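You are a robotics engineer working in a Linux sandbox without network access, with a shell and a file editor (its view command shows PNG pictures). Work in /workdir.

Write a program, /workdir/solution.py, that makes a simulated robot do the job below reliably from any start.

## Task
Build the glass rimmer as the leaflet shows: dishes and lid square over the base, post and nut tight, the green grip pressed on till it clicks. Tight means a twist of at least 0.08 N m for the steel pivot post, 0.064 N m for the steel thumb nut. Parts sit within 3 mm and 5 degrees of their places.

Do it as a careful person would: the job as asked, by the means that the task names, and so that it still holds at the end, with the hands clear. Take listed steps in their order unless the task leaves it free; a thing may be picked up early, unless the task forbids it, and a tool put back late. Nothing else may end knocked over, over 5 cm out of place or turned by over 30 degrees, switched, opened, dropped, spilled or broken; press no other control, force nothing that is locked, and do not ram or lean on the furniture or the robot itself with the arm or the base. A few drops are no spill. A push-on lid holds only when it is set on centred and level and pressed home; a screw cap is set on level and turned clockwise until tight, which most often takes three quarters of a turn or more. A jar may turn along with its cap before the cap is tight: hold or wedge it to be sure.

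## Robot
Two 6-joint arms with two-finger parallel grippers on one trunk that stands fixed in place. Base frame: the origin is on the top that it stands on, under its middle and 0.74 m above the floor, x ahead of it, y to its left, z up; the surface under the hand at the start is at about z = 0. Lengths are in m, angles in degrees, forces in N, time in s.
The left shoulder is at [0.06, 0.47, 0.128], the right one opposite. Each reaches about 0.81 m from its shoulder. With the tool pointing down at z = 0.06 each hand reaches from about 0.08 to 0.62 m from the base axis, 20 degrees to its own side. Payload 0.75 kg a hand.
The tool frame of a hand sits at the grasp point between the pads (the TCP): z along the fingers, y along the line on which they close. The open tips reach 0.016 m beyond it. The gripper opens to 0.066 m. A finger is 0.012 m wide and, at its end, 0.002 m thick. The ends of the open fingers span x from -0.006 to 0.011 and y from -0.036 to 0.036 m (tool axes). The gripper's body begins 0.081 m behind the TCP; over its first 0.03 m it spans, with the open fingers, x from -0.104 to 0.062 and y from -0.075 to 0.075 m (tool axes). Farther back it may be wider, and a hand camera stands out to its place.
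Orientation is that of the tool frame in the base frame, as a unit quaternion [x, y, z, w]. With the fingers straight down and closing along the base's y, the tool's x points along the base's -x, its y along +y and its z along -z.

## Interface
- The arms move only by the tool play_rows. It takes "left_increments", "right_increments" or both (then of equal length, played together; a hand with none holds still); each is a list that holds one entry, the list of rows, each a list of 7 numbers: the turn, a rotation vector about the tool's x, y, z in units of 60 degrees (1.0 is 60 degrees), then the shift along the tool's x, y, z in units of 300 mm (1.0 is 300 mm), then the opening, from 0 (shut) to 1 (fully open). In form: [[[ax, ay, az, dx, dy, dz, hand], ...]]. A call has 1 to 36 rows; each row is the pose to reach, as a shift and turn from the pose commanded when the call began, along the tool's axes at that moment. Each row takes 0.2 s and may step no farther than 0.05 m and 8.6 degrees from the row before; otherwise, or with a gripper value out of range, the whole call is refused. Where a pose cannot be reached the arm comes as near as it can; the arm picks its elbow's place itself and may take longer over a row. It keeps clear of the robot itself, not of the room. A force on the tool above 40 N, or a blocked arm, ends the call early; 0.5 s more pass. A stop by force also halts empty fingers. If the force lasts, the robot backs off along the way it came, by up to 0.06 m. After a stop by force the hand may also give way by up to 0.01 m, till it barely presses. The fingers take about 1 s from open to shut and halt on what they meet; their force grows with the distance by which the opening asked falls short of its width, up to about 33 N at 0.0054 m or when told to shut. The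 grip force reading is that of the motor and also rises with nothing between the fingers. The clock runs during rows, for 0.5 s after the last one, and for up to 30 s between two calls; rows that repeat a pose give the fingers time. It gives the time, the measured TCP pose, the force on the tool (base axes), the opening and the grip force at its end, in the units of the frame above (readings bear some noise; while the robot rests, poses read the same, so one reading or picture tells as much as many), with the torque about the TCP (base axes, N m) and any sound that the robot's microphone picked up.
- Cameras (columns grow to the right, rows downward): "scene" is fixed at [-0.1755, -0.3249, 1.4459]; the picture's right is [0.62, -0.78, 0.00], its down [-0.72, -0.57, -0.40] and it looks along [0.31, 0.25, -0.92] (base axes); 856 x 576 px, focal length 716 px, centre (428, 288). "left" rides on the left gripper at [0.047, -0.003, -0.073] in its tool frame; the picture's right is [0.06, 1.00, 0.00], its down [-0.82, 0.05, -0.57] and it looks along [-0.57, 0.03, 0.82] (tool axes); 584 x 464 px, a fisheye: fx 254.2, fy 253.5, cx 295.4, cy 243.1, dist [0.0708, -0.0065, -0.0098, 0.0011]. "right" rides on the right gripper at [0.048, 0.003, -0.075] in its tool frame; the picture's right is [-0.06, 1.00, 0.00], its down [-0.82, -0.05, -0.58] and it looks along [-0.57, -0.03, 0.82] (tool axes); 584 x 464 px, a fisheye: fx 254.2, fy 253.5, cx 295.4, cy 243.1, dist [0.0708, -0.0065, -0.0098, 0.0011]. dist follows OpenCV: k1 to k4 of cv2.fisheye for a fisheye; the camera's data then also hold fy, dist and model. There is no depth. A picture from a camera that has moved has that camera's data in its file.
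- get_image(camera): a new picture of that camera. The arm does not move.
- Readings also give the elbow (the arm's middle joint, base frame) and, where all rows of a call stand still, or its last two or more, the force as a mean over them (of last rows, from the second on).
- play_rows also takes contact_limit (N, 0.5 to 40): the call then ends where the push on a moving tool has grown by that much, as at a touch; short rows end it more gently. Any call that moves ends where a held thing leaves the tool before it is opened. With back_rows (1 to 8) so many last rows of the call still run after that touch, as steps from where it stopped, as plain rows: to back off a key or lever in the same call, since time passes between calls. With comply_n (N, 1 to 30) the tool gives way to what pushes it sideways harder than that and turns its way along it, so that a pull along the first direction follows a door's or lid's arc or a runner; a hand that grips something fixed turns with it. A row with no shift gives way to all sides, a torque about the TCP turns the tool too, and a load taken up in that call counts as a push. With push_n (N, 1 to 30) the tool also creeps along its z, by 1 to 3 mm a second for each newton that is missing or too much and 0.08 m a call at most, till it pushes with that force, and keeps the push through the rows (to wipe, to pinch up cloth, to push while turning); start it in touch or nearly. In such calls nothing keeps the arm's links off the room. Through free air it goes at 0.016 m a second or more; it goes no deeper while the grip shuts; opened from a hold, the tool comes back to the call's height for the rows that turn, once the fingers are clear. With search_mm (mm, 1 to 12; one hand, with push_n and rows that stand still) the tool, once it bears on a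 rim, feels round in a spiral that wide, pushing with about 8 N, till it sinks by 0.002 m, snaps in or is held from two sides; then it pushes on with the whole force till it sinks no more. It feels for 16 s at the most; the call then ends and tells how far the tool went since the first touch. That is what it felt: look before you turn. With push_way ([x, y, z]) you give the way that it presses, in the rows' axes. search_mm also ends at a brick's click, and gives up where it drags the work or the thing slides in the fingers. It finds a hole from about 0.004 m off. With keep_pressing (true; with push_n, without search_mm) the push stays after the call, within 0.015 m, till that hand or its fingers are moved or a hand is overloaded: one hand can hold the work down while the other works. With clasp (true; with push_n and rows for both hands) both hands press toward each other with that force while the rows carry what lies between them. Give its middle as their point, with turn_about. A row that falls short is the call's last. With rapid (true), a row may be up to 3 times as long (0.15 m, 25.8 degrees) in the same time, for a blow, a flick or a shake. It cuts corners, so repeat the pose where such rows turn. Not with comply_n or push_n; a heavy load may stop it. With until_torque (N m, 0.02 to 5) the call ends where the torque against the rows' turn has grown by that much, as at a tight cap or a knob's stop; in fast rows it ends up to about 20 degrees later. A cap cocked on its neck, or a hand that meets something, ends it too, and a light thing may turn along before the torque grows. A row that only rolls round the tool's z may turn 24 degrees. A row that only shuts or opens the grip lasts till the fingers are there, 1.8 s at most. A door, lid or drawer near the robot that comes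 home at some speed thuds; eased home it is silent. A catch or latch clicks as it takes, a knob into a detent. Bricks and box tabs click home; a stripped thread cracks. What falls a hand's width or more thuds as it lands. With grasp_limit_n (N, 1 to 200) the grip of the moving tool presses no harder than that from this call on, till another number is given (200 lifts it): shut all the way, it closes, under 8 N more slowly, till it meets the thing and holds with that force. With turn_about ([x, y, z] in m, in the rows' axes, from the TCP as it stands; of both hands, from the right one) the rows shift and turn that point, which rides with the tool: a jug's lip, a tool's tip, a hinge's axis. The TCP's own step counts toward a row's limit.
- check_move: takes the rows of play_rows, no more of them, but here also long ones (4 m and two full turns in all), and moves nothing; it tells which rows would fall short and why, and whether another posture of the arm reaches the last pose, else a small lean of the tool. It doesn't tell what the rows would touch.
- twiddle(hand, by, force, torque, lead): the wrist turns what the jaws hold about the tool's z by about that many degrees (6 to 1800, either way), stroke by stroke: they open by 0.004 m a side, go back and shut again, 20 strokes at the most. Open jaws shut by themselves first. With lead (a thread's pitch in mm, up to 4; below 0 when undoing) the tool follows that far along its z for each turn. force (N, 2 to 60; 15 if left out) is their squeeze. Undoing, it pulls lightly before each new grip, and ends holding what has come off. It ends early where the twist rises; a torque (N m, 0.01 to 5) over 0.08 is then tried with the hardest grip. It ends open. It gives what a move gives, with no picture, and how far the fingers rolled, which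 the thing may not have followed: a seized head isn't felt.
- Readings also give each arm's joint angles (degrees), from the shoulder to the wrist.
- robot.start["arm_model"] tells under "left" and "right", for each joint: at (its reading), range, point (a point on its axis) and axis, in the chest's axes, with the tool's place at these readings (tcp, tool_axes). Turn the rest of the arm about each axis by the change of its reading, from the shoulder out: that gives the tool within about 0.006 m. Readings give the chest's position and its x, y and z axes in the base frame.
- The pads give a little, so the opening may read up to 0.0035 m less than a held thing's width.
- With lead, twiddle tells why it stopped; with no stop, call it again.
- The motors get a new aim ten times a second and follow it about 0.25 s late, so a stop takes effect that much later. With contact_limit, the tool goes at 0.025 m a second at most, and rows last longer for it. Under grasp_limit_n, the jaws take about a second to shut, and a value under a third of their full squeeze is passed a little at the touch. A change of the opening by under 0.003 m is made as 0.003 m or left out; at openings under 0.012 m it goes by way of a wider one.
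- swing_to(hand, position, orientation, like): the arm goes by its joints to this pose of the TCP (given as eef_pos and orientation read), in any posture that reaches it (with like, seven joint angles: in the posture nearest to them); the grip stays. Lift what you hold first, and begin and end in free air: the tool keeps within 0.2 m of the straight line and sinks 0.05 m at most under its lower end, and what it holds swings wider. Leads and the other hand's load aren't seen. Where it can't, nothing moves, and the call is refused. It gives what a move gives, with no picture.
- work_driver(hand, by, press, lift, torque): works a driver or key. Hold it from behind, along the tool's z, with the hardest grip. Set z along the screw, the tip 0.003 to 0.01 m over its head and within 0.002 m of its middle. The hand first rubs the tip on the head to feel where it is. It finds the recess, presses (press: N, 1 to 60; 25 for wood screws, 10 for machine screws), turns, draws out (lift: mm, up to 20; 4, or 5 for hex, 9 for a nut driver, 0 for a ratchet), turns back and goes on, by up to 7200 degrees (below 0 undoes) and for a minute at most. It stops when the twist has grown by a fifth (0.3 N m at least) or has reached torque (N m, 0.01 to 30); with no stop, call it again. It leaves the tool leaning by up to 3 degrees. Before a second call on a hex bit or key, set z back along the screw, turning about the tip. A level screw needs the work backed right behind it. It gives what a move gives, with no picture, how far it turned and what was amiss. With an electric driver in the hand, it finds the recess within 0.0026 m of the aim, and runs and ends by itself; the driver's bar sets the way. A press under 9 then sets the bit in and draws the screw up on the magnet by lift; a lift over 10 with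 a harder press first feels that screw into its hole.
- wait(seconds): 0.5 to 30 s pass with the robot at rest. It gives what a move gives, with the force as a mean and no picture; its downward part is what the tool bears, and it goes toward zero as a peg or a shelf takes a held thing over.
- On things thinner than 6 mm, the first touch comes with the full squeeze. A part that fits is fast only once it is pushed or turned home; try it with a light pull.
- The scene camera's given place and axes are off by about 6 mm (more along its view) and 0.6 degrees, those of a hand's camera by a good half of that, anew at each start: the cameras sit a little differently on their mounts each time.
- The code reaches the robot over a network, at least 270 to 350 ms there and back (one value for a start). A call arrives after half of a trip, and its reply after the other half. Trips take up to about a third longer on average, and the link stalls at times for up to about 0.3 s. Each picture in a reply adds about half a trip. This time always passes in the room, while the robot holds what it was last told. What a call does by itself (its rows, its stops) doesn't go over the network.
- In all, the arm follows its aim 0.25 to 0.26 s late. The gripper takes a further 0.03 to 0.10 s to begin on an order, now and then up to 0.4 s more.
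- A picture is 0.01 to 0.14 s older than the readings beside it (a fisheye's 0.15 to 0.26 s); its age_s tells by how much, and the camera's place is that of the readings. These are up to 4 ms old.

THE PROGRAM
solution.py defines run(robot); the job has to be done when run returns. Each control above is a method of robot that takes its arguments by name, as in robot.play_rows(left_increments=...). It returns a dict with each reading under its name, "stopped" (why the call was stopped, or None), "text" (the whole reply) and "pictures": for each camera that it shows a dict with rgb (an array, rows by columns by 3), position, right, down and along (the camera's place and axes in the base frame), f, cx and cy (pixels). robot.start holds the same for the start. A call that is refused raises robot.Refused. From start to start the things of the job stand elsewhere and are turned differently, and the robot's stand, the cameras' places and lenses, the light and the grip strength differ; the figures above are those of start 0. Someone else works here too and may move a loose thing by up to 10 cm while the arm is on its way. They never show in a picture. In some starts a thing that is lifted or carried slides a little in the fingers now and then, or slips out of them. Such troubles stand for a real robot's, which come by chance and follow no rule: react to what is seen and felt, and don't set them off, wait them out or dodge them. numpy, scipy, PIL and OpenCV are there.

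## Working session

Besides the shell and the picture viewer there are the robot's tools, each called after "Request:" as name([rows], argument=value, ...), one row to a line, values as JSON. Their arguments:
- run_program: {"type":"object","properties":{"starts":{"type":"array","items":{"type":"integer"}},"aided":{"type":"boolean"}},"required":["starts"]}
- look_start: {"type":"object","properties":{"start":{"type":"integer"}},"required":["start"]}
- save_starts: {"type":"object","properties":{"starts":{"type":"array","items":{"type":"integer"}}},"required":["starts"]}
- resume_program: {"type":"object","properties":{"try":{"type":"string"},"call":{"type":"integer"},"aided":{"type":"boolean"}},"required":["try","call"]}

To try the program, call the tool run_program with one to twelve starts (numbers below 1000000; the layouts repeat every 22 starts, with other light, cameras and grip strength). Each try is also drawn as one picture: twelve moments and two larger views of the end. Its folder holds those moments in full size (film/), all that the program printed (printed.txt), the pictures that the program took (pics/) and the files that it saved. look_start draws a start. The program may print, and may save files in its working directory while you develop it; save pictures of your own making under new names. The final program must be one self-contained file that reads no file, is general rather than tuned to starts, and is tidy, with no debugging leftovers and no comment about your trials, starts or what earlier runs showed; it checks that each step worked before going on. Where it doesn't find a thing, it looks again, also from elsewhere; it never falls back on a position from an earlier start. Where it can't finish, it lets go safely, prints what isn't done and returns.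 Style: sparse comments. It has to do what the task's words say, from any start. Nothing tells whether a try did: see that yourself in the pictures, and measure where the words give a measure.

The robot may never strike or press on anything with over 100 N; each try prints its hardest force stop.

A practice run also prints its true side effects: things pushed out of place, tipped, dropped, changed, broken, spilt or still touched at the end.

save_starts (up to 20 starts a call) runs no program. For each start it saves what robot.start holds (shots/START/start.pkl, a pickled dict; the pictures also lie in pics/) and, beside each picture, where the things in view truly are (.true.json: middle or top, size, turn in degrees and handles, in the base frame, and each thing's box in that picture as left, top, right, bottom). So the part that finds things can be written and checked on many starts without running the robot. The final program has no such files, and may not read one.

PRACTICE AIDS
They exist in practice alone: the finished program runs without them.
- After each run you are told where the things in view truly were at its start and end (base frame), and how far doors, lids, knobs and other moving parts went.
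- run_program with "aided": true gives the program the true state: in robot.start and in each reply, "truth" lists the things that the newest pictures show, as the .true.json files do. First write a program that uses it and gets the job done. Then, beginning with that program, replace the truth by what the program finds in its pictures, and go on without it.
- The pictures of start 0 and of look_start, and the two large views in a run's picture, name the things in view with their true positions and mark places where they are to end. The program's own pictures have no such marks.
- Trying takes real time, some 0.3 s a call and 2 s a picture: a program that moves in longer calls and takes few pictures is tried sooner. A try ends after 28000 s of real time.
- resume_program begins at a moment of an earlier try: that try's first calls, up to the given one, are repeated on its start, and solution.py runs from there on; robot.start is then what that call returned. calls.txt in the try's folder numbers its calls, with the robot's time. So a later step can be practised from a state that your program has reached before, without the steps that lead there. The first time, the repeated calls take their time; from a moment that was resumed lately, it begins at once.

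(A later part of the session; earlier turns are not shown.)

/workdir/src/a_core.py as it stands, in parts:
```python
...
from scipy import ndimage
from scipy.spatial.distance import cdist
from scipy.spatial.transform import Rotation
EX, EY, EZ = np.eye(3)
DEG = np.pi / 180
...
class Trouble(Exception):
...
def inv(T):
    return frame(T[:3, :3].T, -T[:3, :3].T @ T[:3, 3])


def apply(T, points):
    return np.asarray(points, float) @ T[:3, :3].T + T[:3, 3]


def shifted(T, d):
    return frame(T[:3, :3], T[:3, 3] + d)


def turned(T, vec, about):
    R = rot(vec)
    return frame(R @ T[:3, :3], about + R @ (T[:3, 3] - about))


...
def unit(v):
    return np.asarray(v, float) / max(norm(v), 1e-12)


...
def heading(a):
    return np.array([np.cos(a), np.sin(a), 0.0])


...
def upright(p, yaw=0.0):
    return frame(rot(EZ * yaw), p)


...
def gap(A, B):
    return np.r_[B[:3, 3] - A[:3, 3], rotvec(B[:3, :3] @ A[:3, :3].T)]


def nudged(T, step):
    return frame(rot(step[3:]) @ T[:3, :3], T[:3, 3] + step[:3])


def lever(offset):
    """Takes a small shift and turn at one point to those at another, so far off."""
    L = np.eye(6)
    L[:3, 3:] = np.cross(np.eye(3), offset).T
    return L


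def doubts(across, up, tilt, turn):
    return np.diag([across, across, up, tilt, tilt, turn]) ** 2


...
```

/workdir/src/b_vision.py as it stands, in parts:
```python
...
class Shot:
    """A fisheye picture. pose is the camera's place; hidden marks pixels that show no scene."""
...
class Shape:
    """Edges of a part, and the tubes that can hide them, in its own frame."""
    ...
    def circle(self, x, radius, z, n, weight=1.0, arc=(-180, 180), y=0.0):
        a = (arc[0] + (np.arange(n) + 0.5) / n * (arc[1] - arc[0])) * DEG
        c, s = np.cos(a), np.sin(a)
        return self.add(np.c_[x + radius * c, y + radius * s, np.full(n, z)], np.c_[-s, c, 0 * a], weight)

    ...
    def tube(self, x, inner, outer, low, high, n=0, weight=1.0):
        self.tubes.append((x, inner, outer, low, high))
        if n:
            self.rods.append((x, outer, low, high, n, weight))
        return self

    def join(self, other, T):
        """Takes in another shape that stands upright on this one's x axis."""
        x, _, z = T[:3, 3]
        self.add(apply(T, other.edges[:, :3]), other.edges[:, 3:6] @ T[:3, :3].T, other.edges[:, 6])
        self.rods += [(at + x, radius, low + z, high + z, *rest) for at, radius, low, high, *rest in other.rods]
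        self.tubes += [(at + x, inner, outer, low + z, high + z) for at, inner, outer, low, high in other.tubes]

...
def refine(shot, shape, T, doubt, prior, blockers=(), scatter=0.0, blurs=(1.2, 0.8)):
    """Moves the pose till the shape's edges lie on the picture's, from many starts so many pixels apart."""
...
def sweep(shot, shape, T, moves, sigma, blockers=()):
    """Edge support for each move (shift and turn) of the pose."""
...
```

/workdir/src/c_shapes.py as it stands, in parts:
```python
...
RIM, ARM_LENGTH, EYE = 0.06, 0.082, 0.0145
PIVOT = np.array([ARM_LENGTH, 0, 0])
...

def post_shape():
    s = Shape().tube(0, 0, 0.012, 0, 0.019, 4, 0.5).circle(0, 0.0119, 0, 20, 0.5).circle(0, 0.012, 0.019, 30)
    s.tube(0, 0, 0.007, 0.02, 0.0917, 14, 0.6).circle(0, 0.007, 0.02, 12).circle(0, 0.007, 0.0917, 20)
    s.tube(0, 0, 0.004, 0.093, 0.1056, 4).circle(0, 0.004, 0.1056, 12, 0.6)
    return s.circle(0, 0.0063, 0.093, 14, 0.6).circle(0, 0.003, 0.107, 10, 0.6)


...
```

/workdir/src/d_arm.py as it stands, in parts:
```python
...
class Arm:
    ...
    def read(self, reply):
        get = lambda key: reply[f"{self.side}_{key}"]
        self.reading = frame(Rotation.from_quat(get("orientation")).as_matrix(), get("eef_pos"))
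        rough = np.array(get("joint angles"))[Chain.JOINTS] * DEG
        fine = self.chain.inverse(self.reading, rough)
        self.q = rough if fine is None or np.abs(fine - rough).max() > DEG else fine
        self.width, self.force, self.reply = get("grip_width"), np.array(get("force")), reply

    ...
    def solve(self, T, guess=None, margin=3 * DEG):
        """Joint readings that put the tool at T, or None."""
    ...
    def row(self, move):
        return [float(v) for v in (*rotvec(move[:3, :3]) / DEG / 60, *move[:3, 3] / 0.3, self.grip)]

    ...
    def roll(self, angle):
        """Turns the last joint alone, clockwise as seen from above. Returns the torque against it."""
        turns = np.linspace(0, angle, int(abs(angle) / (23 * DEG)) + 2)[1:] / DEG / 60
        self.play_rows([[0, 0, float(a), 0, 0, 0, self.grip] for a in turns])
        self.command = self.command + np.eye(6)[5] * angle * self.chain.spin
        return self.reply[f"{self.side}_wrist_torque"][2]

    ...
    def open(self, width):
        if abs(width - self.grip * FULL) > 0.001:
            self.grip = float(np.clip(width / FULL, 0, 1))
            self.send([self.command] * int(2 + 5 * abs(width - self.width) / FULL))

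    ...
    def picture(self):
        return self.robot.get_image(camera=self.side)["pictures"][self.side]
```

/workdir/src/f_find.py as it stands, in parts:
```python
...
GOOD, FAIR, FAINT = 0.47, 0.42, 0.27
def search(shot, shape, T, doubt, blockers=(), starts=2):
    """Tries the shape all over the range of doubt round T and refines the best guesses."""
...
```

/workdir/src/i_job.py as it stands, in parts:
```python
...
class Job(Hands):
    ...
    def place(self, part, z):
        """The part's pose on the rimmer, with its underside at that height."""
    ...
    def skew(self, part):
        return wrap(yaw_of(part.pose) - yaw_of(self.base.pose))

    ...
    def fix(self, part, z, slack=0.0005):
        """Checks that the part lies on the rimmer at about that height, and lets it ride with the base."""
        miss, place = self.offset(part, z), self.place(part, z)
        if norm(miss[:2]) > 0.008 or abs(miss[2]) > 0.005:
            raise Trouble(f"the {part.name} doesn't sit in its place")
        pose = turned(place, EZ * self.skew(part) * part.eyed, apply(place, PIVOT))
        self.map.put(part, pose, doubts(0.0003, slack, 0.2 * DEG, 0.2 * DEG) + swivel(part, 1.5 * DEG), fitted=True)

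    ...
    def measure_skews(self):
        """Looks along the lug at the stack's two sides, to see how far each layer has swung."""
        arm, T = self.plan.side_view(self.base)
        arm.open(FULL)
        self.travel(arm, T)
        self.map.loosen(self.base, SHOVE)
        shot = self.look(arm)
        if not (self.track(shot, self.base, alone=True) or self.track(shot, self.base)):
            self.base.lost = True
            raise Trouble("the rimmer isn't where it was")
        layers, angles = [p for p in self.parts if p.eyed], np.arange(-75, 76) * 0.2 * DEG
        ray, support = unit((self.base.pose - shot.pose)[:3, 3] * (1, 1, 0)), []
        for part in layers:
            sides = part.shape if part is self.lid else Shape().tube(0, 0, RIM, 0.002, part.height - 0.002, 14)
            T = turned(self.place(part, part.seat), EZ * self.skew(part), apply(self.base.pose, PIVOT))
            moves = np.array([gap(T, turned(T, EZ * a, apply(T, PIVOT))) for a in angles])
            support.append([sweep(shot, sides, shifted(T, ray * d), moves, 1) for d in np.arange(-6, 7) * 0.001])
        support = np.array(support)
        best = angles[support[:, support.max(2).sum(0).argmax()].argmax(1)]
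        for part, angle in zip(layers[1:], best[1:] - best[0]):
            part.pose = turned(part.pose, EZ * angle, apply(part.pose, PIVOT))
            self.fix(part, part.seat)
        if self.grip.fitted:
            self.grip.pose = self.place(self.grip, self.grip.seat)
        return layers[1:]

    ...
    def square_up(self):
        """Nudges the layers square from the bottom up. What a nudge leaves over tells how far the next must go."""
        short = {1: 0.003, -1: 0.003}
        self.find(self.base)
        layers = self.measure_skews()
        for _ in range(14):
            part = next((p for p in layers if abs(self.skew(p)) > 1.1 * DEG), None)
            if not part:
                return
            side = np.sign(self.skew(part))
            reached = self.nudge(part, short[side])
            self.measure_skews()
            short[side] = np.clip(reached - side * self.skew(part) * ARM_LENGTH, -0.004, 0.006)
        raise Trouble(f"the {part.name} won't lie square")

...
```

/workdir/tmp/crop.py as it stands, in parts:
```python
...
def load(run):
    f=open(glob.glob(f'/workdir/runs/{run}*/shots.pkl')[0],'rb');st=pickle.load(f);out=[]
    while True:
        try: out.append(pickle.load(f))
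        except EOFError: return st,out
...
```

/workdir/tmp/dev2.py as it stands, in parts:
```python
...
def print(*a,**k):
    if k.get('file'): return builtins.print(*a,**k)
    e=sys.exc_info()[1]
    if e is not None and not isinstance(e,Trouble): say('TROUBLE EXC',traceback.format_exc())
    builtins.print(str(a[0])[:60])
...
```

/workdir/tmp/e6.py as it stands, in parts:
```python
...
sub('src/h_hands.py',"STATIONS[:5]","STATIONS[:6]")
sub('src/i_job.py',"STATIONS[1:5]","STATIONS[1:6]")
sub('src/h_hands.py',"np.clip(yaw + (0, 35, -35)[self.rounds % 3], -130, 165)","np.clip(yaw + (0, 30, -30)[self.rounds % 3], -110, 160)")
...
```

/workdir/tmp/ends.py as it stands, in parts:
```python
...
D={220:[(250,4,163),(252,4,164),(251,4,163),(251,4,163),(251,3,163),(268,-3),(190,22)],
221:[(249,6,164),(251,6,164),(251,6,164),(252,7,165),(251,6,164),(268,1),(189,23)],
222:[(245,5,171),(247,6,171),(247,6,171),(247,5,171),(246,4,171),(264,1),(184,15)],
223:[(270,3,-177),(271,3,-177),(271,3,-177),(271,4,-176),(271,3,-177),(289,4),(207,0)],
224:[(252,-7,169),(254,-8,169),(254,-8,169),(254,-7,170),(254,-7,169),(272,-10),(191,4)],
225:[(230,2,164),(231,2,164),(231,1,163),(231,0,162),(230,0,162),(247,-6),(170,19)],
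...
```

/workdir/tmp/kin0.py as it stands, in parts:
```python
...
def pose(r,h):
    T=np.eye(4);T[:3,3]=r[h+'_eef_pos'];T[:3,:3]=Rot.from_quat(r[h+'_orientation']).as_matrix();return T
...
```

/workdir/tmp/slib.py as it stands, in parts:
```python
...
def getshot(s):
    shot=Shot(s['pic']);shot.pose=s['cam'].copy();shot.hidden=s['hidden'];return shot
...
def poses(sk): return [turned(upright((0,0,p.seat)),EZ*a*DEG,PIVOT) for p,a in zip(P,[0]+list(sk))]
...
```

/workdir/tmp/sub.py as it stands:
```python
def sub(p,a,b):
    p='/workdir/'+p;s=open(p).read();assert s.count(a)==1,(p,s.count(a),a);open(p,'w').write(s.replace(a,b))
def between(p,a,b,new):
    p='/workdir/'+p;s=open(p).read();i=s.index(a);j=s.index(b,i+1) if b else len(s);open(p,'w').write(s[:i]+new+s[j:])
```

View /workdir/tmp/a.png

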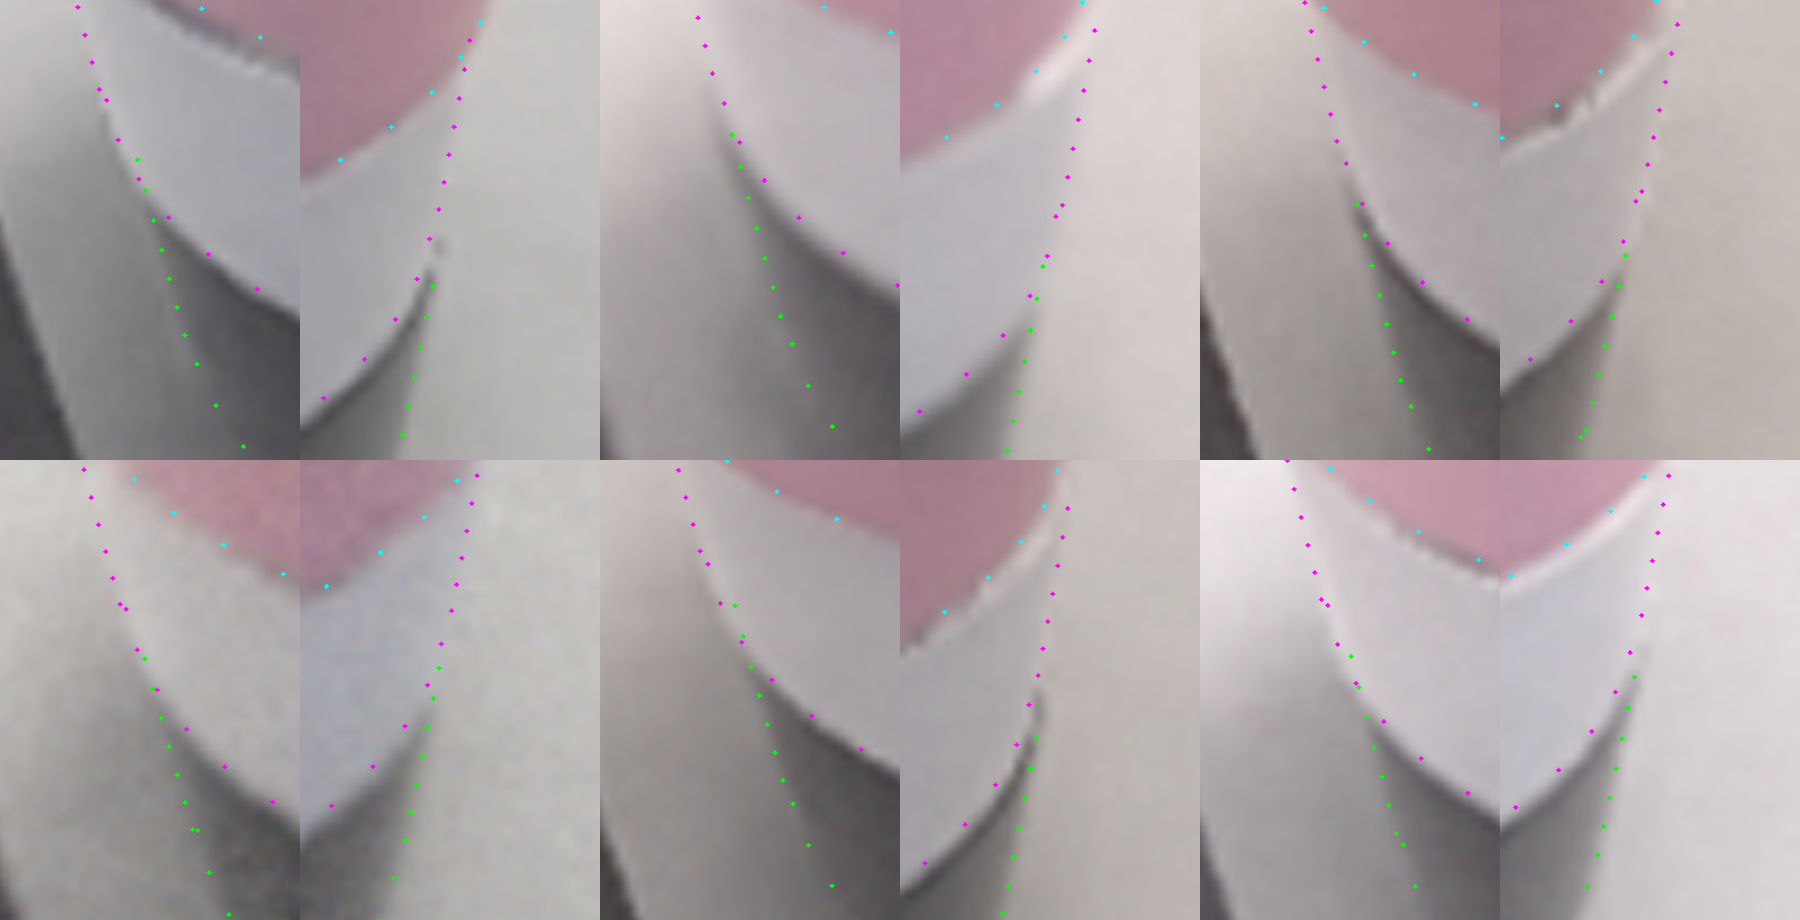

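```bash
cd /workdir
cat src/f_find.py | sed -n 36,173p; cat tmp/sub.py; python tmp/ends.py
```

```text
    return max(poses, key=support)


def has_colour(shot, part, T):
    uv = shot.project(apply(T, part.core))
    uv = uv[shot.sees(uv)]
    if len(uv) < 6:
        return False
    r, g, b = np.median(sample(shot.rgb, uv), axis=0) + 4.0
    usual = np.median(shot.rgb[::8, ::8].mean(2)[shot.hidden[::8, ::8] == 0]) + 4
    values = np.log(r / g), np.log(g / b), (r + g + b) / 3 / usual
    return all(low <= v <= high for v, (low, high) in zip(values, COLOURS[part.colour]))


def hollowness(shot, part, T):
    """How much darker the middle of the end that faces the camera is than the rest of that end."""
    face = part.height * (apply(inv(T), shot.pose[:3, 3])[2] > part.height / 2)
    rings = shot.project(apply(T, [Shape().circle(0, r, face, 12).edges[:, :3] for r in (0.0015, 0.008)]))
    bore, around = sample(shot.rgb, rings).mean(2) + 8
    return (1 - np.median(bore) / np.percentile(around, 15)) * shot.sees(rings).all()


def unmistakable(shot, part, fit, blockers):
    """Whether the fit shows what tells the part from lookalikes: the nut's dark bore, a lug, a closed outline."""
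    if part.kind == "nut":
        toppled = part.pose is not None and abs(fit.pose[2, 2]) < 0.25 and fit.score > 0.52 and fit.seen > 0.9
        return hollowness(shot, part, fit.pose) > 0.41 or toppled and closure(shot, part.shape, fit.pose, blockers) > 0.2
    if part.eyed:
        return fit.score > GOOD and lug_support(shot, part.shape, fit.pose) > (0.37 if part.kind == "lid" else 0.3)
    return fit.score > GOOD and closure(shot, part.shape, fit.pose, blockers) > (0.17 if part.kind == "post" else 0.24 * part.small)


def plan_view(shot, z, step, reach):
    """The picture's edges as seen from straight above level z: their pixels, doubled directions and visibility."""
    eye = shot.pose[:3, 3]
    reach += 1.3 * (eye[2] - z)
    x, y = (np.arange(min(high - 0.05, max(low, c - reach)), max(low + 0.05, min(high, c + reach)), step) for c, (low, high) in zip(eye, AREA))
    uv = shot.project(np.stack(np.broadcast_arrays(x[:, None], y[None], z), -1))
    flat, seen = sample(shot.smooth(0.6), uv), cv2.erode(shot.sees(uv).astype(np.float32), np.ones((3, 3)))
    slope = cv2.Sobel(flat, -1, 0, 1, scale=0.25) + 1j * cv2.Sobel(flat, -1, 1, 0, scale=0.25)
    field = (slope ** 2).sum(2)
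    return uv, field * seen / (np.abs(field) + 80), seen


def offsets(reach, step):
    along = np.arange(-int(reach / step), int(reach / step) + 1) * step
    return along[:, None] + 1j * along


def gather(image, kernel):
    return cv2.filter2D(image.astype(np.float32), -1, kernel.astype(np.float32), borderType=0)


def round_spots(shot, z, radii, step, blur):
    """Pixels at the middles of round outlines of these radii at level z."""
    uv, field, seen = plan_view(shot, z, step, radii[-1])
    offset, best = offsets(radii[-1] + 2 * blur, step), np.zeros(seen.shape, np.float32)
    for radius in radii:
        ring = np.exp(-0.5 * ((np.abs(offset) - radius) / blur) ** 2)
        ring /= ring.sum()
        twice = ring * np.exp(2j * np.angle(offset))
        along = gather(field.real, twice.real) + gather(field.imag, twice.imag)
        best = np.maximum(best, along / np.maximum(gather(seen, ring), 0.75))
    peaks = (best > 0.1) & (best == ndimage.maximum_filter(best, int(1.2 * radii[0] / step)))
    return list(uv[peaks][np.argsort(-best[peaks])][:14])


def rod_spots(shot, z):
    """Pixels and headings of pairs of straight edges at level z that are as long and as far apart as the post's."""
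    uv, field, _ = plan_view(shot, z, 0.0015, 0)
    yaws, strength = np.arange(36) * 5 * DEG, []
    for yaw in yaws:
        offset, along = offsets(0.09, 0.0015) * np.exp(-1j * yaw), -(field * np.exp(-2j * yaw)).real
        lines = [np.exp(-0.5 * ((offset.imag - side) / 0.002) ** 2) * (np.abs(np.abs(offset.real) - middle) < half)
                 for side in (-0.0075, 0.0075) for middle, half in ((0, 0.036), (0.075, 0.015))]
        left, beyond_left, right, beyond_right = (gather(along, line / line.sum()) for line in lines)
        strength.append(np.minimum(left - np.maximum(beyond_left, 0), right - np.maximum(beyond_right, 0)))
    best, yaw = np.max(strength, 0), yaws[np.argmax(strength, 0)]
    peaks = (best > 0.1) & (best == ndimage.maximum_filter(best, 21))
    order = np.argsort(-best[peaks])[:4]
    return list(zip(uv[peaks][order], yaw[peaks][order]))


def lowest(part, pose):
    return apply(pose, part.shape.edges[:, :3])[:, 2].min()


def postures(part):
    """The ways in which a part may lie: flat, leaning on something, on its side or on its head."""
    moved = part.pose is not None
    leans = {"base": [], "grip": [(90, 12)], "post": [], "spacer": [(28, 8), (52, 10), (88, 12)],
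             "nut": [(28, 8), (52, 10), (88, 12), (180, 1)] + [(150, 8)] * moved}.get(part.kind, [(13, 8), (26, 10)] * moved)
    return [np.eye(3)] + [rot(heading(2 * np.pi * k / n) * tilt * DEG) for tilt, n in leans for k in range(n)]


def recognise(shot, part, uv, ground, blockers=(), thorough=False):
    """Fits of the part with its middle at about that pixel, the best first."""
    def resting(R):
        T = frame(R, -R @ part.middle)
        lift = part.middle[2] * R[2, 2] + part.radius * norm(R[:2, 2]) if part.eyed else -lowest(part, T)
        return shifted(T, shot.on_level(uv, ground + lift - 0.006 * norm(R[:2, 2])))

    def best_shift(T):
        moves = np.pad(lattice((0.005, 0.0017), (0.005, 0.0017)), ((0, 0), (0, 4)))
        support = sweep(shot, part.shape, T, moves, 1.5, blockers)
        return support.max(), shifted(T, moves[support.argmax(), :3])

    def fitted(T, tilt):
        fit = search(shot, part.shape, T, doubts(0.003, 0.005, tilt, 2 if part.eyed else tilt), blockers, 1)
        fit.sure = unmistakable(shot, part, fit, blockers)
        fit.worth += 0.15 * fit.sure
        return fit

    flat, *others = map(resting, postures(part))
    if not has_colour(shot, part, flat):
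        return []
    fits = [fitted(best_shift(flat)[1], 2.5 * DEG)]
    fits[0].worth += 0.04
    if thorough or not fits[0].sure:
        fits += [fitted(T, 9 * DEG) for _, T in sorted(map(best_shift, others), key=lambda t: -t[0])[:5 if thorough or part.kind == "nut" else 2]]
    return sorted([f for f in fits if f.score > FAIR and f.seen > 0.55 and has_colour(shot, part, f.pose)], key=lambda f: -f.worth)


def fallen(shot, post, blockers):
    """Fits of the post lying on its side, or with one end on something, the best first."""
    fits = []
    for (uv, yaw), end, tilt in product(rod_spots(shot, 0.014), (90, -90), (94, 80, 106)):
        across = heading(yaw + end * DEG)
        R = rot(across * tilt * DEG)
        T = frame(R, -R[:, 2] * 0.055)
        T = shifted(T, shot.on_level(uv, 0.004 - lowest(post, T)))
        moves = lattice((0.021, 0.002), (0.003, 0.0015)) @ [R[:, 2], across]
        T = shifted(T, moves[sweep(shot, post.shape, T, np.pad(moves, ((0, 0), (0, 3))), 1.5, blockers).argmax()])
        fit = search(shot, post.shape, T, doubts(0.004, 0.005, 5 * DEG, 4 * DEG), blockers, 1)
        fit.sure = fit.score > FAIR - 0.03 and fit.seen > 0.85 and closure(shot, post.shape, fit.pose, blockers) > 0.1
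        if fit.sure and has_colour(shot, post, fit.pose) and room(placed(fit.pose, post.balls)) > -0.005:
            fits.append(fit)
    return sorted(fits, key=lambda f: -f.worth)[:3]
def sub(p,a,b):
    p='/workdir/'+p;s=open(p).read();assert s.count(a)==1,(p,s.count(a),a);open(p,'w').write(s.replace(a,b))
def between(p,a,b,new):
    p='/workdir/'+p;s=open(p).read();i=s.index(a);j=s.index(b,i+1) if b else len(s);open(p,'w').write(s[:i]+new+s[j:])
white pink red lid grip post
220 (-0.2,-0.9) (+0.8,-0.3) (+0.8,-0.3) (+0.5,+0.7) (+0.7,+1.4) (+0.6,+0.3) max 1.6
221 (-0.2,-0.6) (-0.2,-0.6) (-0.9,-2.1) (-0.2,-0.6) (+0.4,-0.4) (+0.4,+0.2) max 2.3
222 (-0.1,-1.3) (-0.1,-1.3) (-0.2,-0.3) (+0.6,+0.8) (+0.6,+1.0) (-0.2,-0.3) max 1.3
223 (+0.8,+0.1) (+0.8,+0.1) (+0.7,-1.3) (+0.8,+0.1) (+1.0,-0.0) (+1.1,-0.3) max 1.4
224 (-0.4,+0.6) (-0.4,+0.6) (-0.2,-0.7) (-0.2,-0.4) (-0.2,-0.9) (-0.0,+0.8) max 0.9
225 (+0.8,-0.3) (+0.5,+1.0) (+0.2,+2.3) (+1.2,+2.6) (+1.5,+3.0) (+0.4,+0.2) max 3.3
226 (-0.1,-1.6) (-0.4,+0.7) (-0.4,+0.7) (+0.8,-0.2) (+0.8,-0.0) (+0.6,+0.8) max 1.6
227 (+0.1,-1.8) (+0.1,-1.5) (-0.4,+0.4) (+1.5,+1.0) (+1.0,+0.8) (+0.4,+0.2) max 1.8
228 (+0.4,+0.6) (+0.4,+0.6) (+1.4,+0.9) (+1.8,+0.0) (+1.6,+0.1) (+0.8,-0.5) max 1.8
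229 (-0.5,+0.3) (-0.1,-0.7) (-0.1,-1.0) (+0.5,+0.6) (+0.7,+0.4) (+0.6,+0.4) max 1.0
230 (-0.0,-1.7) (-0.2,-0.1) (+1.0,-1.2) (+1.0,-1.2) (+0.8,-0.7) (+0.2,-0.1) max 1.7
231 (+0.8,-0.2) (-0.2,-0.5) (+1.0,-1.5) (+1.0,-1.5) (+0.6,-0.7) (+0.8,+0.2) max 1.8
```

```bash
cd /workdir && cp -r src tmp/src_v1 && python - <<'E'
exec(open('tmp/sub.py').read())
open('src/f_find.py','a').write('''

def rough_stack(shot, shapes, poses):
    """Swings each layer round the post to where its sides show in the picture."""
    pivot, angles, depths = apply(poses[0], PIVOT), np.arange(-75, 76) * 0.2 * DEG, np.arange(-6, 7) * 0.001
    ray, support = unit((poses[0] - shot.pose)[:3, 3] * (1, 1, 0)), []
    for shape, T in zip(shapes, poses):
        moves = np.array([gap(T, turned(T, EZ * a, pivot)) for a in angles])
        support.append([sweep(shot, shape, shifted(T, ray * d), moves, 1) for d in depths])
    best = np.max(support, 2).sum(0).argmax()
    return [shifted(turned(T, EZ * angles[row[best].argmax()], pivot), ray * depths[best]) for T, row in zip(poses, support)]


def fit_stack(shot, shapes, poses):
    """Fits the layers together. They share one tilt and height, which takes out the camera's roll."""
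    shared = np.vstack([lever((T - poses[0])[:3, 3]) for T in poses])
    aside = np.r_[poses[0][:3, 1], 0, 0, 0] * 0.004
    own = doubts(0.0005, 0, 0, 0) + np.outer(aside, aside)
    doubt = shared @ doubts(0.004, 0.004, 1.5 * DEG, 0) @ shared.T + np.kron(np.eye(len(poses)), own)
    now = poses
    for scatter, slack in ((1.5, 1), (0, 0.1)):
        information, evidence = [], []
        for shape, T, U in zip(shapes, poses, now):
            fit = refine(shot, shape, U, slack * doubts(0.001, 0.001, 0.7 * DEG, 1e-4), U, (), scatter)
            if fit.score < FAINT:
                raise Trouble("the layers can't be told apart")
            soften = np.linalg.inv(np.eye(6) + fit.information @ doubts(0.00015, 0.0003, 0.15 * DEG, 0))
            information.append(soften @ fit.information)
            evidence.extend(soften @ (fit.information @ gap(T, fit.pose) + fit.pull))
        steps = doubt @ np.linalg.solve(np.eye(len(doubt)) + block_diag(*information) @ doubt, evidence)
        now = [nudged(T, step) for T, step in zip(poses, steps.reshape(-1, 6))]
    return now
''')
sub('src/a_core.py','from scipy.spatial.distance','from scipy.linalg import block_diag\nfrom scipy.spatial.distance')
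sub('src/c_shapes.py','def post_shape():','''def side_shape(part, seam):
    """What shows of a layer in the closed stack: its sides, and the seam below it by that weight."""
    if part.kind == "lid":
        s = Shape().tube(0, 0, RIM, 0, 0.004).tube(0, 0, 0.0108, 0.004, 0.016, 5)
        return s.circle(0, 0.0597, 0.0037, 120).circle(0, 0.0597, 0.0003, 120)
    return Shape().tube(0, 0, RIM, 0.001, part.height - 0.003, 14).circle(0, 0.0597, 0.0003, 120, seam)


def post_shape():''')
E
cat > tmp/s6.py <<'E'
exec(open('/workdir/tmp/slib.py').read())
import sys
rng=np.random.default_rng(1)
for seam in (0,1):
  for noise in (0,1):
    E=[];t=time.time();bad=0
    for s in S:
        shot=getshot(s)
        if noise: shot.pose=nudged(np.eye(4),rng.normal(size=6)*np.r_[.001,.001,.0007,.4*DEG,.4*DEG,1*DEG])@shot.pose
        T=poses(rng.normal(size=4)*3*noise)
        try: U=fit_stack(shot,[side_shape(p,1) for p in P],rough_stack(shot,[side_shape(p,seam) for p in P],T))
        except Trouble: bad+=1;continue
        E.append(np.array([apply(inv(U[0]),u[:3,3])[1] for u in U[1:]])*1e3-s['true'][:,1]*1e3)
        if np.abs(E[-1]-.5).max()>1.3: print(s['run'],s['n'],E[-1])
    E=np.array(E);print(seam,noise,f'mean {np.round(E.mean(0)*100)} sd {np.round(E.std(0)*100)} max {np.round(np.abs(E).max(0)*100)} bad {bad}',(time.time()-t)/len(S))
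E
python tmp/s6.py
```

```text
0 0 mean [63. 34. 50. 50.] sd [35. 52. 40. 40.] max [131. 142. 149. 145.] bad 1 0.4839253318843557
040_start90 847 [-0.2  0.3 -0.7  6.8]
040_start99 999 [ 0.5  0.4 -0.2  3.2]
047_start117 954 [ 0.1 -0.   0.2  3.7]
047_start122 1142 [ 0.3  0.1  0.3 -3.3]
047_start129 1074 [0.  0.4 0.2 4.8]
0 1 mean [61. 31. 47. 68.] sd [ 34.  50.  42. 122.] max [132. 139. 149. 679.] bad 0 0.4941906822261526
1 0 mean [63. 34. 51. 50.] sd [34. 52. 42. 41.] max [131. 142. 150. 150.] bad 1 0.48978095623984264
040_start89 849 [ 0.4  0.2 -0.2  1.8]
040_start90 847 [-0.2  0.4 -0.6  7.3]
047_start129 1090 [1.  1.2 1.1 3. ]
047_start130 1400 [ 0.3 -0.6 -0.  -4.3]
1 1 mean [62. 33. 51. 60.] sd [ 36.  52.  45. 115.] max [130. 138. 144. 735.] bad 1 0.4845252570821278
```

```bash
cd /workdir && python - <<'E'
exec(open('tmp/sub.py').read())
between('src/c_shapes.py','def side_shape(','def post_shape():','''def side_shape(part, seam):
    """What shows of a layer in the closed stack: its two sides and, by that weight, its level edges."""
    s = Shape().circle(0, 0.0597, 0.0003, 120, seam)
    if part.kind == "lid":
        return s.tube(0, 0, RIM, 0, 0.004, 5).tube(0, 0, 0.0108, 0.004, 0.016, 7).circle(0, 0.0597, 0.0037, 120, seam)
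    return s.tube(0, 0, RIM, 0, part.height - 0.002, 14)


''')
E
cat > tmp/s6.py <<'E'
exec(open('/workdir/tmp/slib.py').read())
import sys
for seam,loops in ((0,1),(0,2),(.2,1)):
  rng=np.random.default_rng(1)
  for noise in (0,1,1,1.5):
    E=[];t=time.time();bad=0
    for s in S:
        shot=getshot(s)
        if noise: shot.pose=nudged(np.eye(4),noise*rng.normal(size=6)*np.r_[.001,.001,.0007,.4*DEG,.4*DEG,1*DEG])@shot.pose
        U=poses(rng.normal(size=4)*3*(noise>0))
        try:
            for k in range(loops): U=fit_stack(shot,[side_shape(p,1) for p in P],rough_stack(shot,[side_shape(p,seam if k==0 else 1) for p in P],U))
        except Trouble: bad+=1;print('bad',s['run'],s['n']);continue
        E.append(np.array([apply(inv(U[0]),u[:3,3])[1] for u in U[1:]])*1e3-s['true'][:,1]*1e3)
        if np.abs(E[-1]-.5).max()>1.3: print(s['run'],s['n'],E[-1])
    E=np.array(E);print(seam,loops,noise,f'mean {np.round(E.mean(0)*100)} sd {np.round(E.std(0)*100)} max {np.round(np.abs(E).max(0)*100)} bad {bad}',flush=True)
E
python tmp/s6.py
```

```text
0 1 0 mean [63. 33. 50. 51.] sd [33. 52. 41. 41.] max [132. 144. 153. 145.] bad 0
bad 040_start93 842
0 1 1 mean [62. 33. 48. 48.] sd [34. 52. 42. 42.] max [129. 144. 149. 145.] bad 1
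0 1 1 mean [62. 33. 50. 50.] sd [32. 51. 41. 40.] max [138. 139. 145. 137.] bad 0
0 1 1.5 mean [63. 33. 51. 50.] sd [34. 52. 42. 41.] max [142. 143. 151. 146.] bad 0
0 2 0 mean [64. 36. 55. 53.] sd [33. 53. 41. 42.] max [133. 149. 158. 149.] bad 0
bad 040_start93 842
0 2 1 mean [64. 36. 52. 52.] sd [34. 53. 41. 42.] max [136. 149. 156. 151.] bad 1
0 2 1 mean [64. 37. 53. 53.] sd [32. 52. 41. 41.] max [134. 145. 154. 147.] bad 0
0 2 1.5 mean [64. 36. 54. 52.] sd [33. 53. 42. 43.] max [134. 146. 156. 146.] bad 0
0.2 1 0 mean [63. 34. 51. 51.] sd [34. 52. 42. 42.] max [129. 143. 153. 146.] bad 0
0.2 1 1 mean [62. 33. 51. 49.] sd [34. 52. 42. 41.] max [129. 144. 149. 144.] bad 0
0.2 1 1 mean [63. 34. 51. 51.] sd [33. 51. 40. 40.] max [139. 139. 146. 137.] bad 0
0.2 1 1.5 mean [63. 33. 52. 50.] sd [34. 52. 43. 42.] max [142. 142. 151. 145.] bad 0
```

```bash
cd /workdir && sed -i 's/^for seam,loops in .*/for seam,loops in ((.2,1),(.35,1),(.5,1)):/; s/\[side_shape(p,1) for p in P\]/[side_shape(p,seam) for p in P]/' tmp/s6.py && python tmp/s6.py
```

```text
0.2 1 0 mean [77. 43. 62. 64.] sd [38. 51. 42. 40.] max [152. 149. 149. 148.] bad 0
0.2 1 1 mean [75. 42. 61. 62.] sd [38. 52. 43. 40.] max [147. 159. 145. 154.] bad 0
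0.2 1 1 mean [75. 44. 64. 66.] sd [38. 50. 43. 41.] max [149. 140. 145. 147.] bad 0
047_start114 1152 [ 0.7 -1.  -0.2 -0.6]
bad 047_start122 1142
047_start126 1051 [0.9 1.4 1.1 1.8]
0.2 1 1.5 mean [73. 40. 58. 60.] sd [40. 53. 46. 46.] max [155. 138. 147. 185.] bad 1
0.35 1 0 mean [73. 41. 60. 61.] sd [37. 52. 42. 41.] max [149. 145. 151. 142.] bad 0
047_start117 954 [0.1 0.  0.2 5.2]
0.35 1 1 mean [73. 41. 60. 67.] sd [35. 52. 41. 69.] max [141. 156. 149. 522.] bad 0
0.35 1 1 mean [72. 41. 60. 61.] sd [37. 50. 42. 40.] max [148. 140. 146. 144.] bad 0
0.35 1 1.5 mean [69. 40. 58. 58.] sd [39. 52. 43. 41.] max [148. 157. 147. 153.] bad 0
0.5 1 0 mean [70. 39. 58. 58.] sd [36. 52. 41. 41.] max [147. 143. 150. 140.] bad 0
047_start117 954 [0.1 0.  0.2 5.1]
0.5 1 1 mean [69. 39. 57. 64.] sd [34. 52. 41. 69.] max [141. 158. 149. 514.] bad 0
0.5 1 1 mean [70. 40. 58. 60.] sd [34. 51. 40. 39.] max [146. 142. 145. 140.] bad 0
0.5 1 1.5 mean [67. 38. 55. 55.] sd [36. 52. 42. 41.] max [146. 159. 148. 157.] bad 0
```

```bash
cd /workdir && python - <<'E'
exec(open('tmp/sub.py').read())
between('src/i_job.py','        layers, angles = [p for p in self.parts if p.eyed]','        if self.grip.fitted:','''        layers = [p for p in self.parts if p.eyed]
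        poses = [turned(self.place(p, p.seat), EZ * self.skew(p), apply(self.base.pose, PIVOT)) for p in layers]
        poses = rough_stack(shot, [side_shape(p, 0.2) for p in layers], poses)
        poses = fit_stack(shot, [side_shape(p, 1) for p in layers], poses)
        for part, T in zip(layers[1:], poses[1:]):
            x, y, _ = PIVOT - apply(inv(poses[0]), T[:3, 3])
            part.pose = turned(part.pose, EZ * (np.arctan2(y, x) - self.skew(part)), apply(part.pose, PIVOT))
            self.fix(part, part.seat)
''')
sub('src/i_job.py','abs(self.skew(p)) > 1.1 * DEG','abs(self.skew(p)) > DEG')
E
ls runs/051_start225/pics | tail -4; ls runs/051_start225/pics | head -4; cat tmp/crop.py | head -20; tail -3 runs/051_start225/calls.txt | cut -c1-200
```

```text
929_right.json
929_right.png
941_right.json
941_right.png
000_left.json
000_left.png
000_right.json
000_right.png
import sys,pickle,glob,cv2,numpy as np
def load(run):
    f=open(glob.glob(f'/workdir/runs/{run}*/shots.pkl')[0],'rb');st=pickle.load(f);out=[]
    while True:
        try: out.append(pickle.load(f))
        except EOFError: return st,out
if __name__=='__main__':
    # crop.py cols zoom half run:call[:u,v] ...
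    cols,zoom,half=int(sys.argv[1]),float(sys.argv[2]),int(sys.argv[3]);ims=[];cache={}
    for a in sys.argv[4:]:
        a=a.split(':');S=cache.setdefault(a[0],None) or load(a[0])[1];cache[a[0]]=S
        s=min(S,key=lambda s:abs(s['n']-int(a[1])));im=np.array(s['pic']['rgb'])[::-1,::-1,::-1]
        u,v=map(int,a[2].split(',')) if len(a)>2 else(292,270)
        im=cv2.resize(np.ascontiguousarray(im[max(0,v-half):v+half,max(0,u-half):u+half]),(int(2*half*zoom),)*2,interpolation=cv2.INTER_CUBIC)
        im=(255*(im/255.)**.6).astype(np.uint8);cv2.putText(im,f"{a[0]}:{s['n']}",(3,14),0,.5,(0,255,255),1);ims.append(im)
    while len(ims)%cols: ims.append(ims[0]*0)
    cv2.imwrite('/workdir/tmp/a.png',np.vstack([np.hstack(ims[i:i+cols]) for i in range(0,len(ims),cols)]))
882 1575.4 s play_rows
883 1577.0 s play_rows
884 1584.1 s play_rows
```

```bash
cd /workdir && cat > tmp/s7.py <<'E'
exec(open('/workdir/tmp/slib.py').read())
exec(open('/workdir/tmp/ends.py').read().split("if __name")[0])
from PIL import Image
whole=Shape()
for p in P: whole.join(side_shape(p,.5),upright((0,0,p.seat)))
for st,L in D.items():
    f=sorted(glob.glob(f'runs/051_start{st}/pics/*.json'),key=lambda f:int(f.split('/')[-1].split('_')[0]))[-1]
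    pic=json.load(open(f));pic['rgb']=np.array(Image.open(f[:-4]+'png').convert('RGB'))
    shot=Shot(pic);b=L[0];B=upright(np.r_[np.array(b[:2])*1e-3-.0195*heading(b[2]*DEG)[:2],0],b[2]*DEG)
    shot.pose=inv(B)@shot.pose
    best=None
    for dy in np.arange(-3,4)*.01:
      for dz in np.arange(-2,3)*.01:
        T=turned(np.eye(4),np.array([0,-dz/.19,dy/.19]),shot.pose[:3,3])
        fit=search(shot,whole,T,doubts(.004,.004,2*DEG,1e-3),(),1)
        if best is None or fit.score>best.score: best=fit
    shot.pose=inv(best.pose)@shot.pose
    U=fit_stack(shot,[side_shape(p,1) for p in P],rough_stack(shot,[side_shape(p,.2) for p in P],poses([0]*4)))
    y=np.array([apply(inv(U[0]),u[:3,3])[1] for u in U[1:]])*1e3
    h=lambda a:heading(a*DEG)[:2];c=np.array(b[:2])-19.5*h(b[2]);t=np.array([h(b[2]+90)@(np.array(p[:2])-18.25*h(p[2])-c) for p in L[1:5]])
    print(st,f'{best.score:.2f}',y,'true',t,'err',y-t,flush=True)
E
python tmp/s7.py; cat runs/051_start220/printed.txt; grep -c . runs/051_start220/calls.txt; ls runs/051_start220/pics/*.png | wc -l
```

```text
220 0.47 [-0.  -0.2  0.8  2.1] true [-0.9 -0.3 -0.3  0.7] err [0.9 0.1 1.1 1.4]
221 0.49 [-0.1  0.3 -1.5  0.3] true [-0.6 -0.6 -2.1 -0.6] err [0.5 0.8 0.6 0.9]
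222 0.46 [-0.3 -0.5  0.7  1.3] true [-1.3 -1.3 -0.3  0.8] err [1.  0.8 1.1 0.5]
223 0.53 [ 0.5  0.6 -0.7  0.7] true [ 0.1  0.1 -1.3  0.1] err [0.4 0.6 0.6 0.6]
224 0.48 [ 0.3  1.  -0.6 -0.3] true [ 0.6  0.6 -0.7 -0.4] err [-0.3  0.4  0.1  0. ]
225 0.51 [-0.3  1.   1.5  2.8] true [-0.3  1.   2.3  2.6] err [ 0.  -0.1 -0.8  0.3]
226 0.52 [-0.1  1.8  1.7  0.6] true [-1.6  0.7  0.7 -0.2] err [1.5 1.2 1.  0.8]
227 0.45 [-0.6 -0.3  1.4  1.6] true [-1.8 -1.5  0.4  1. ] err [1.2 1.2 1.  0.7]
228 0.55 [1.3 1.2 1.4 0.6] true [ 0.6  0.6  0.9 -0. ] err [0.8 0.7 0.4 0.6]
229 0.55 [ 0.2 -0.2 -0.5  1. ] true [ 0.3 -0.7 -1.   0.6] err [-0.   0.5  0.5  0.4]
230 0.49 [-0.6  0.8 -0.5 -0.3] true [-1.7 -0.1 -1.2 -1.2] err [1.1 0.9 0.7 0.8]
231 0.56 [-0.  -0.1 -1.1 -1. ] true [-0.2 -0.5 -1.5 -1.5] err [0.2 0.4 0.5 0.5]
Trouble: the brass spacer can't be made out.
Trouble: the brass spacer can't be made out.
Trouble: the brass spacer can't be made out.
The rimmer is built.
1132
286
```

```bash
cd /workdir && python - <<'E'
import json,glob,numpy as np
F=sorted(glob.glob('runs/051_start220/pics/*.json'),key=lambda f:int(f.split('/')[-1].split('_')[0]))
s=''
for f in F[3:]:
    p=json.load(open(f));e=np.array(p['position']);a=np.array(p['along']);h=e+a*(0.02-e[2])/a[2]
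    if 'left' in f and e[1]>.1: s+=f"{f.split('/')[-1][:-10]}:({h[0]*1e3:.0f},{h[1]*1e3:.0f},{e[2]*1e3:.0f}) "
print(s)
E
```

```text
055:(263,208,250) 058:(340,141,251) 060:(480,327,255) 063:(257,399,257) 067:(137,221,251) 377:(198,240,149) 381:(146,204,146) 384:(220,226,134) 386:(202,225,108) 388:(186,226,89) 390:(185,227,89) 392:(218,228,119) 425:(473,442,190) 428:(408,404,155) 430:(410,385,125) 434:(412,372,103) 436:(413,374,105) 438:(410,392,133) 494:(236,209,152) 497:(168,198,150) 500:(257,215,248) 503:(133,217,253) 507:(173,-43,253) 511:(231,210,151) 514:(161,201,149) 517:(193,238,152) 519:(257,218,245) 523:(133,217,254) 525:(175,-37,252) 529:(230,211,149) 532:(164,203,147) 535:(193,239,149) 539:(257,217,245) 542:(131,217,253) 544:(175,-39,251) 548:(230,209,150) 551:(163,202,148) 555:(193,238,151) 557:(255,216,246) 560:(133,217,254) 562:(174,-40,252) 586:(239,207,155) 589:(167,199,150) 593:(256,216,245) 596:(132,220,254) 598:(176,-40,252) 602:(228,212,149) 605:(164,204,147) 608:(194,238,150) 612:(257,215,246) 615:(131,216,254) 617:(175,-39,253) 621:(228,211,151) 624:(164,201,149) 627:(195,238,152) 629:(254,218,244) 633:(135,216,255) 635:(175,-39,253) 639:(229,212,150) 642:(165,203,146) 645:(194,238,150) 647:(254,217,244) 650:(134,217,254) 652:(176,-39,252) 657:(228,211,150) 660:(164,202,148) 663:(193,239,151) 665:(255,217,246) 668:(134,218,254) 670:(173,-40,253) 674:(229,211,150) 678:(165,201,149) 681:(195,237,151) 702:(256,215,244) 704:(339,137,252) 706:(483,331,256) 708:(256,399,255) 711:(139,220,254) 713:(170,190,151) 716:(234,212,154) 718:(257,218,244) 721:(131,218,254) 723:(176,-39,252) 728:(228,211,150) 731:(164,203,147) 734:(194,239,149) 736:(254,216,244) 739:(132,218,254) 741:(174,-39,252) 745:(342,138,250) 748:(474,245,147) 751:(434,259,152) 753:(456,269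,120) 764:(468,283,99) 766:(469,283,100) 768:(449,274,125) 795:(304,428,200) 802:(251,391,156) 804:(253,373,123) 806:(256,363,104) 808:(256,363,102) 810:(254,380,134) 839:(322,235,147) 842:(242,206,151) 844:(265,219,121) 847:(277,225,101) 849:(277,226,99) 851:(255,218,130) 912:(262,220,149) 915:(198,210,147) 918:(182,211,153) 920:(203,213,122) 924:(217,213,103) 926:(217,214,102) 928:(194,215,131) 
```

```bash
cd /workdir && python - <<'E'
import cv2,numpy as np
ims=[]
for n in (377,494,497,500,511,514,517,713):
    im=cv2.imread(f'runs/051_start220/pics/{n:03d}_left.png')[::-1,::-1][40:400,100:484].copy()
    cv2.putText(im,str(n),(5,20),0,.7,(0,255,255),2);ims.append(im)
cv2.imwrite('tmp/a.png',cv2.resize(np.vstack([np.hstack(ims[:4]),np.hstack(ims[4:])]),None,fx=1.25,fy=1.25,interpolation=cv2.INTER_CUBIC))
E
```

```text
(no output)
```

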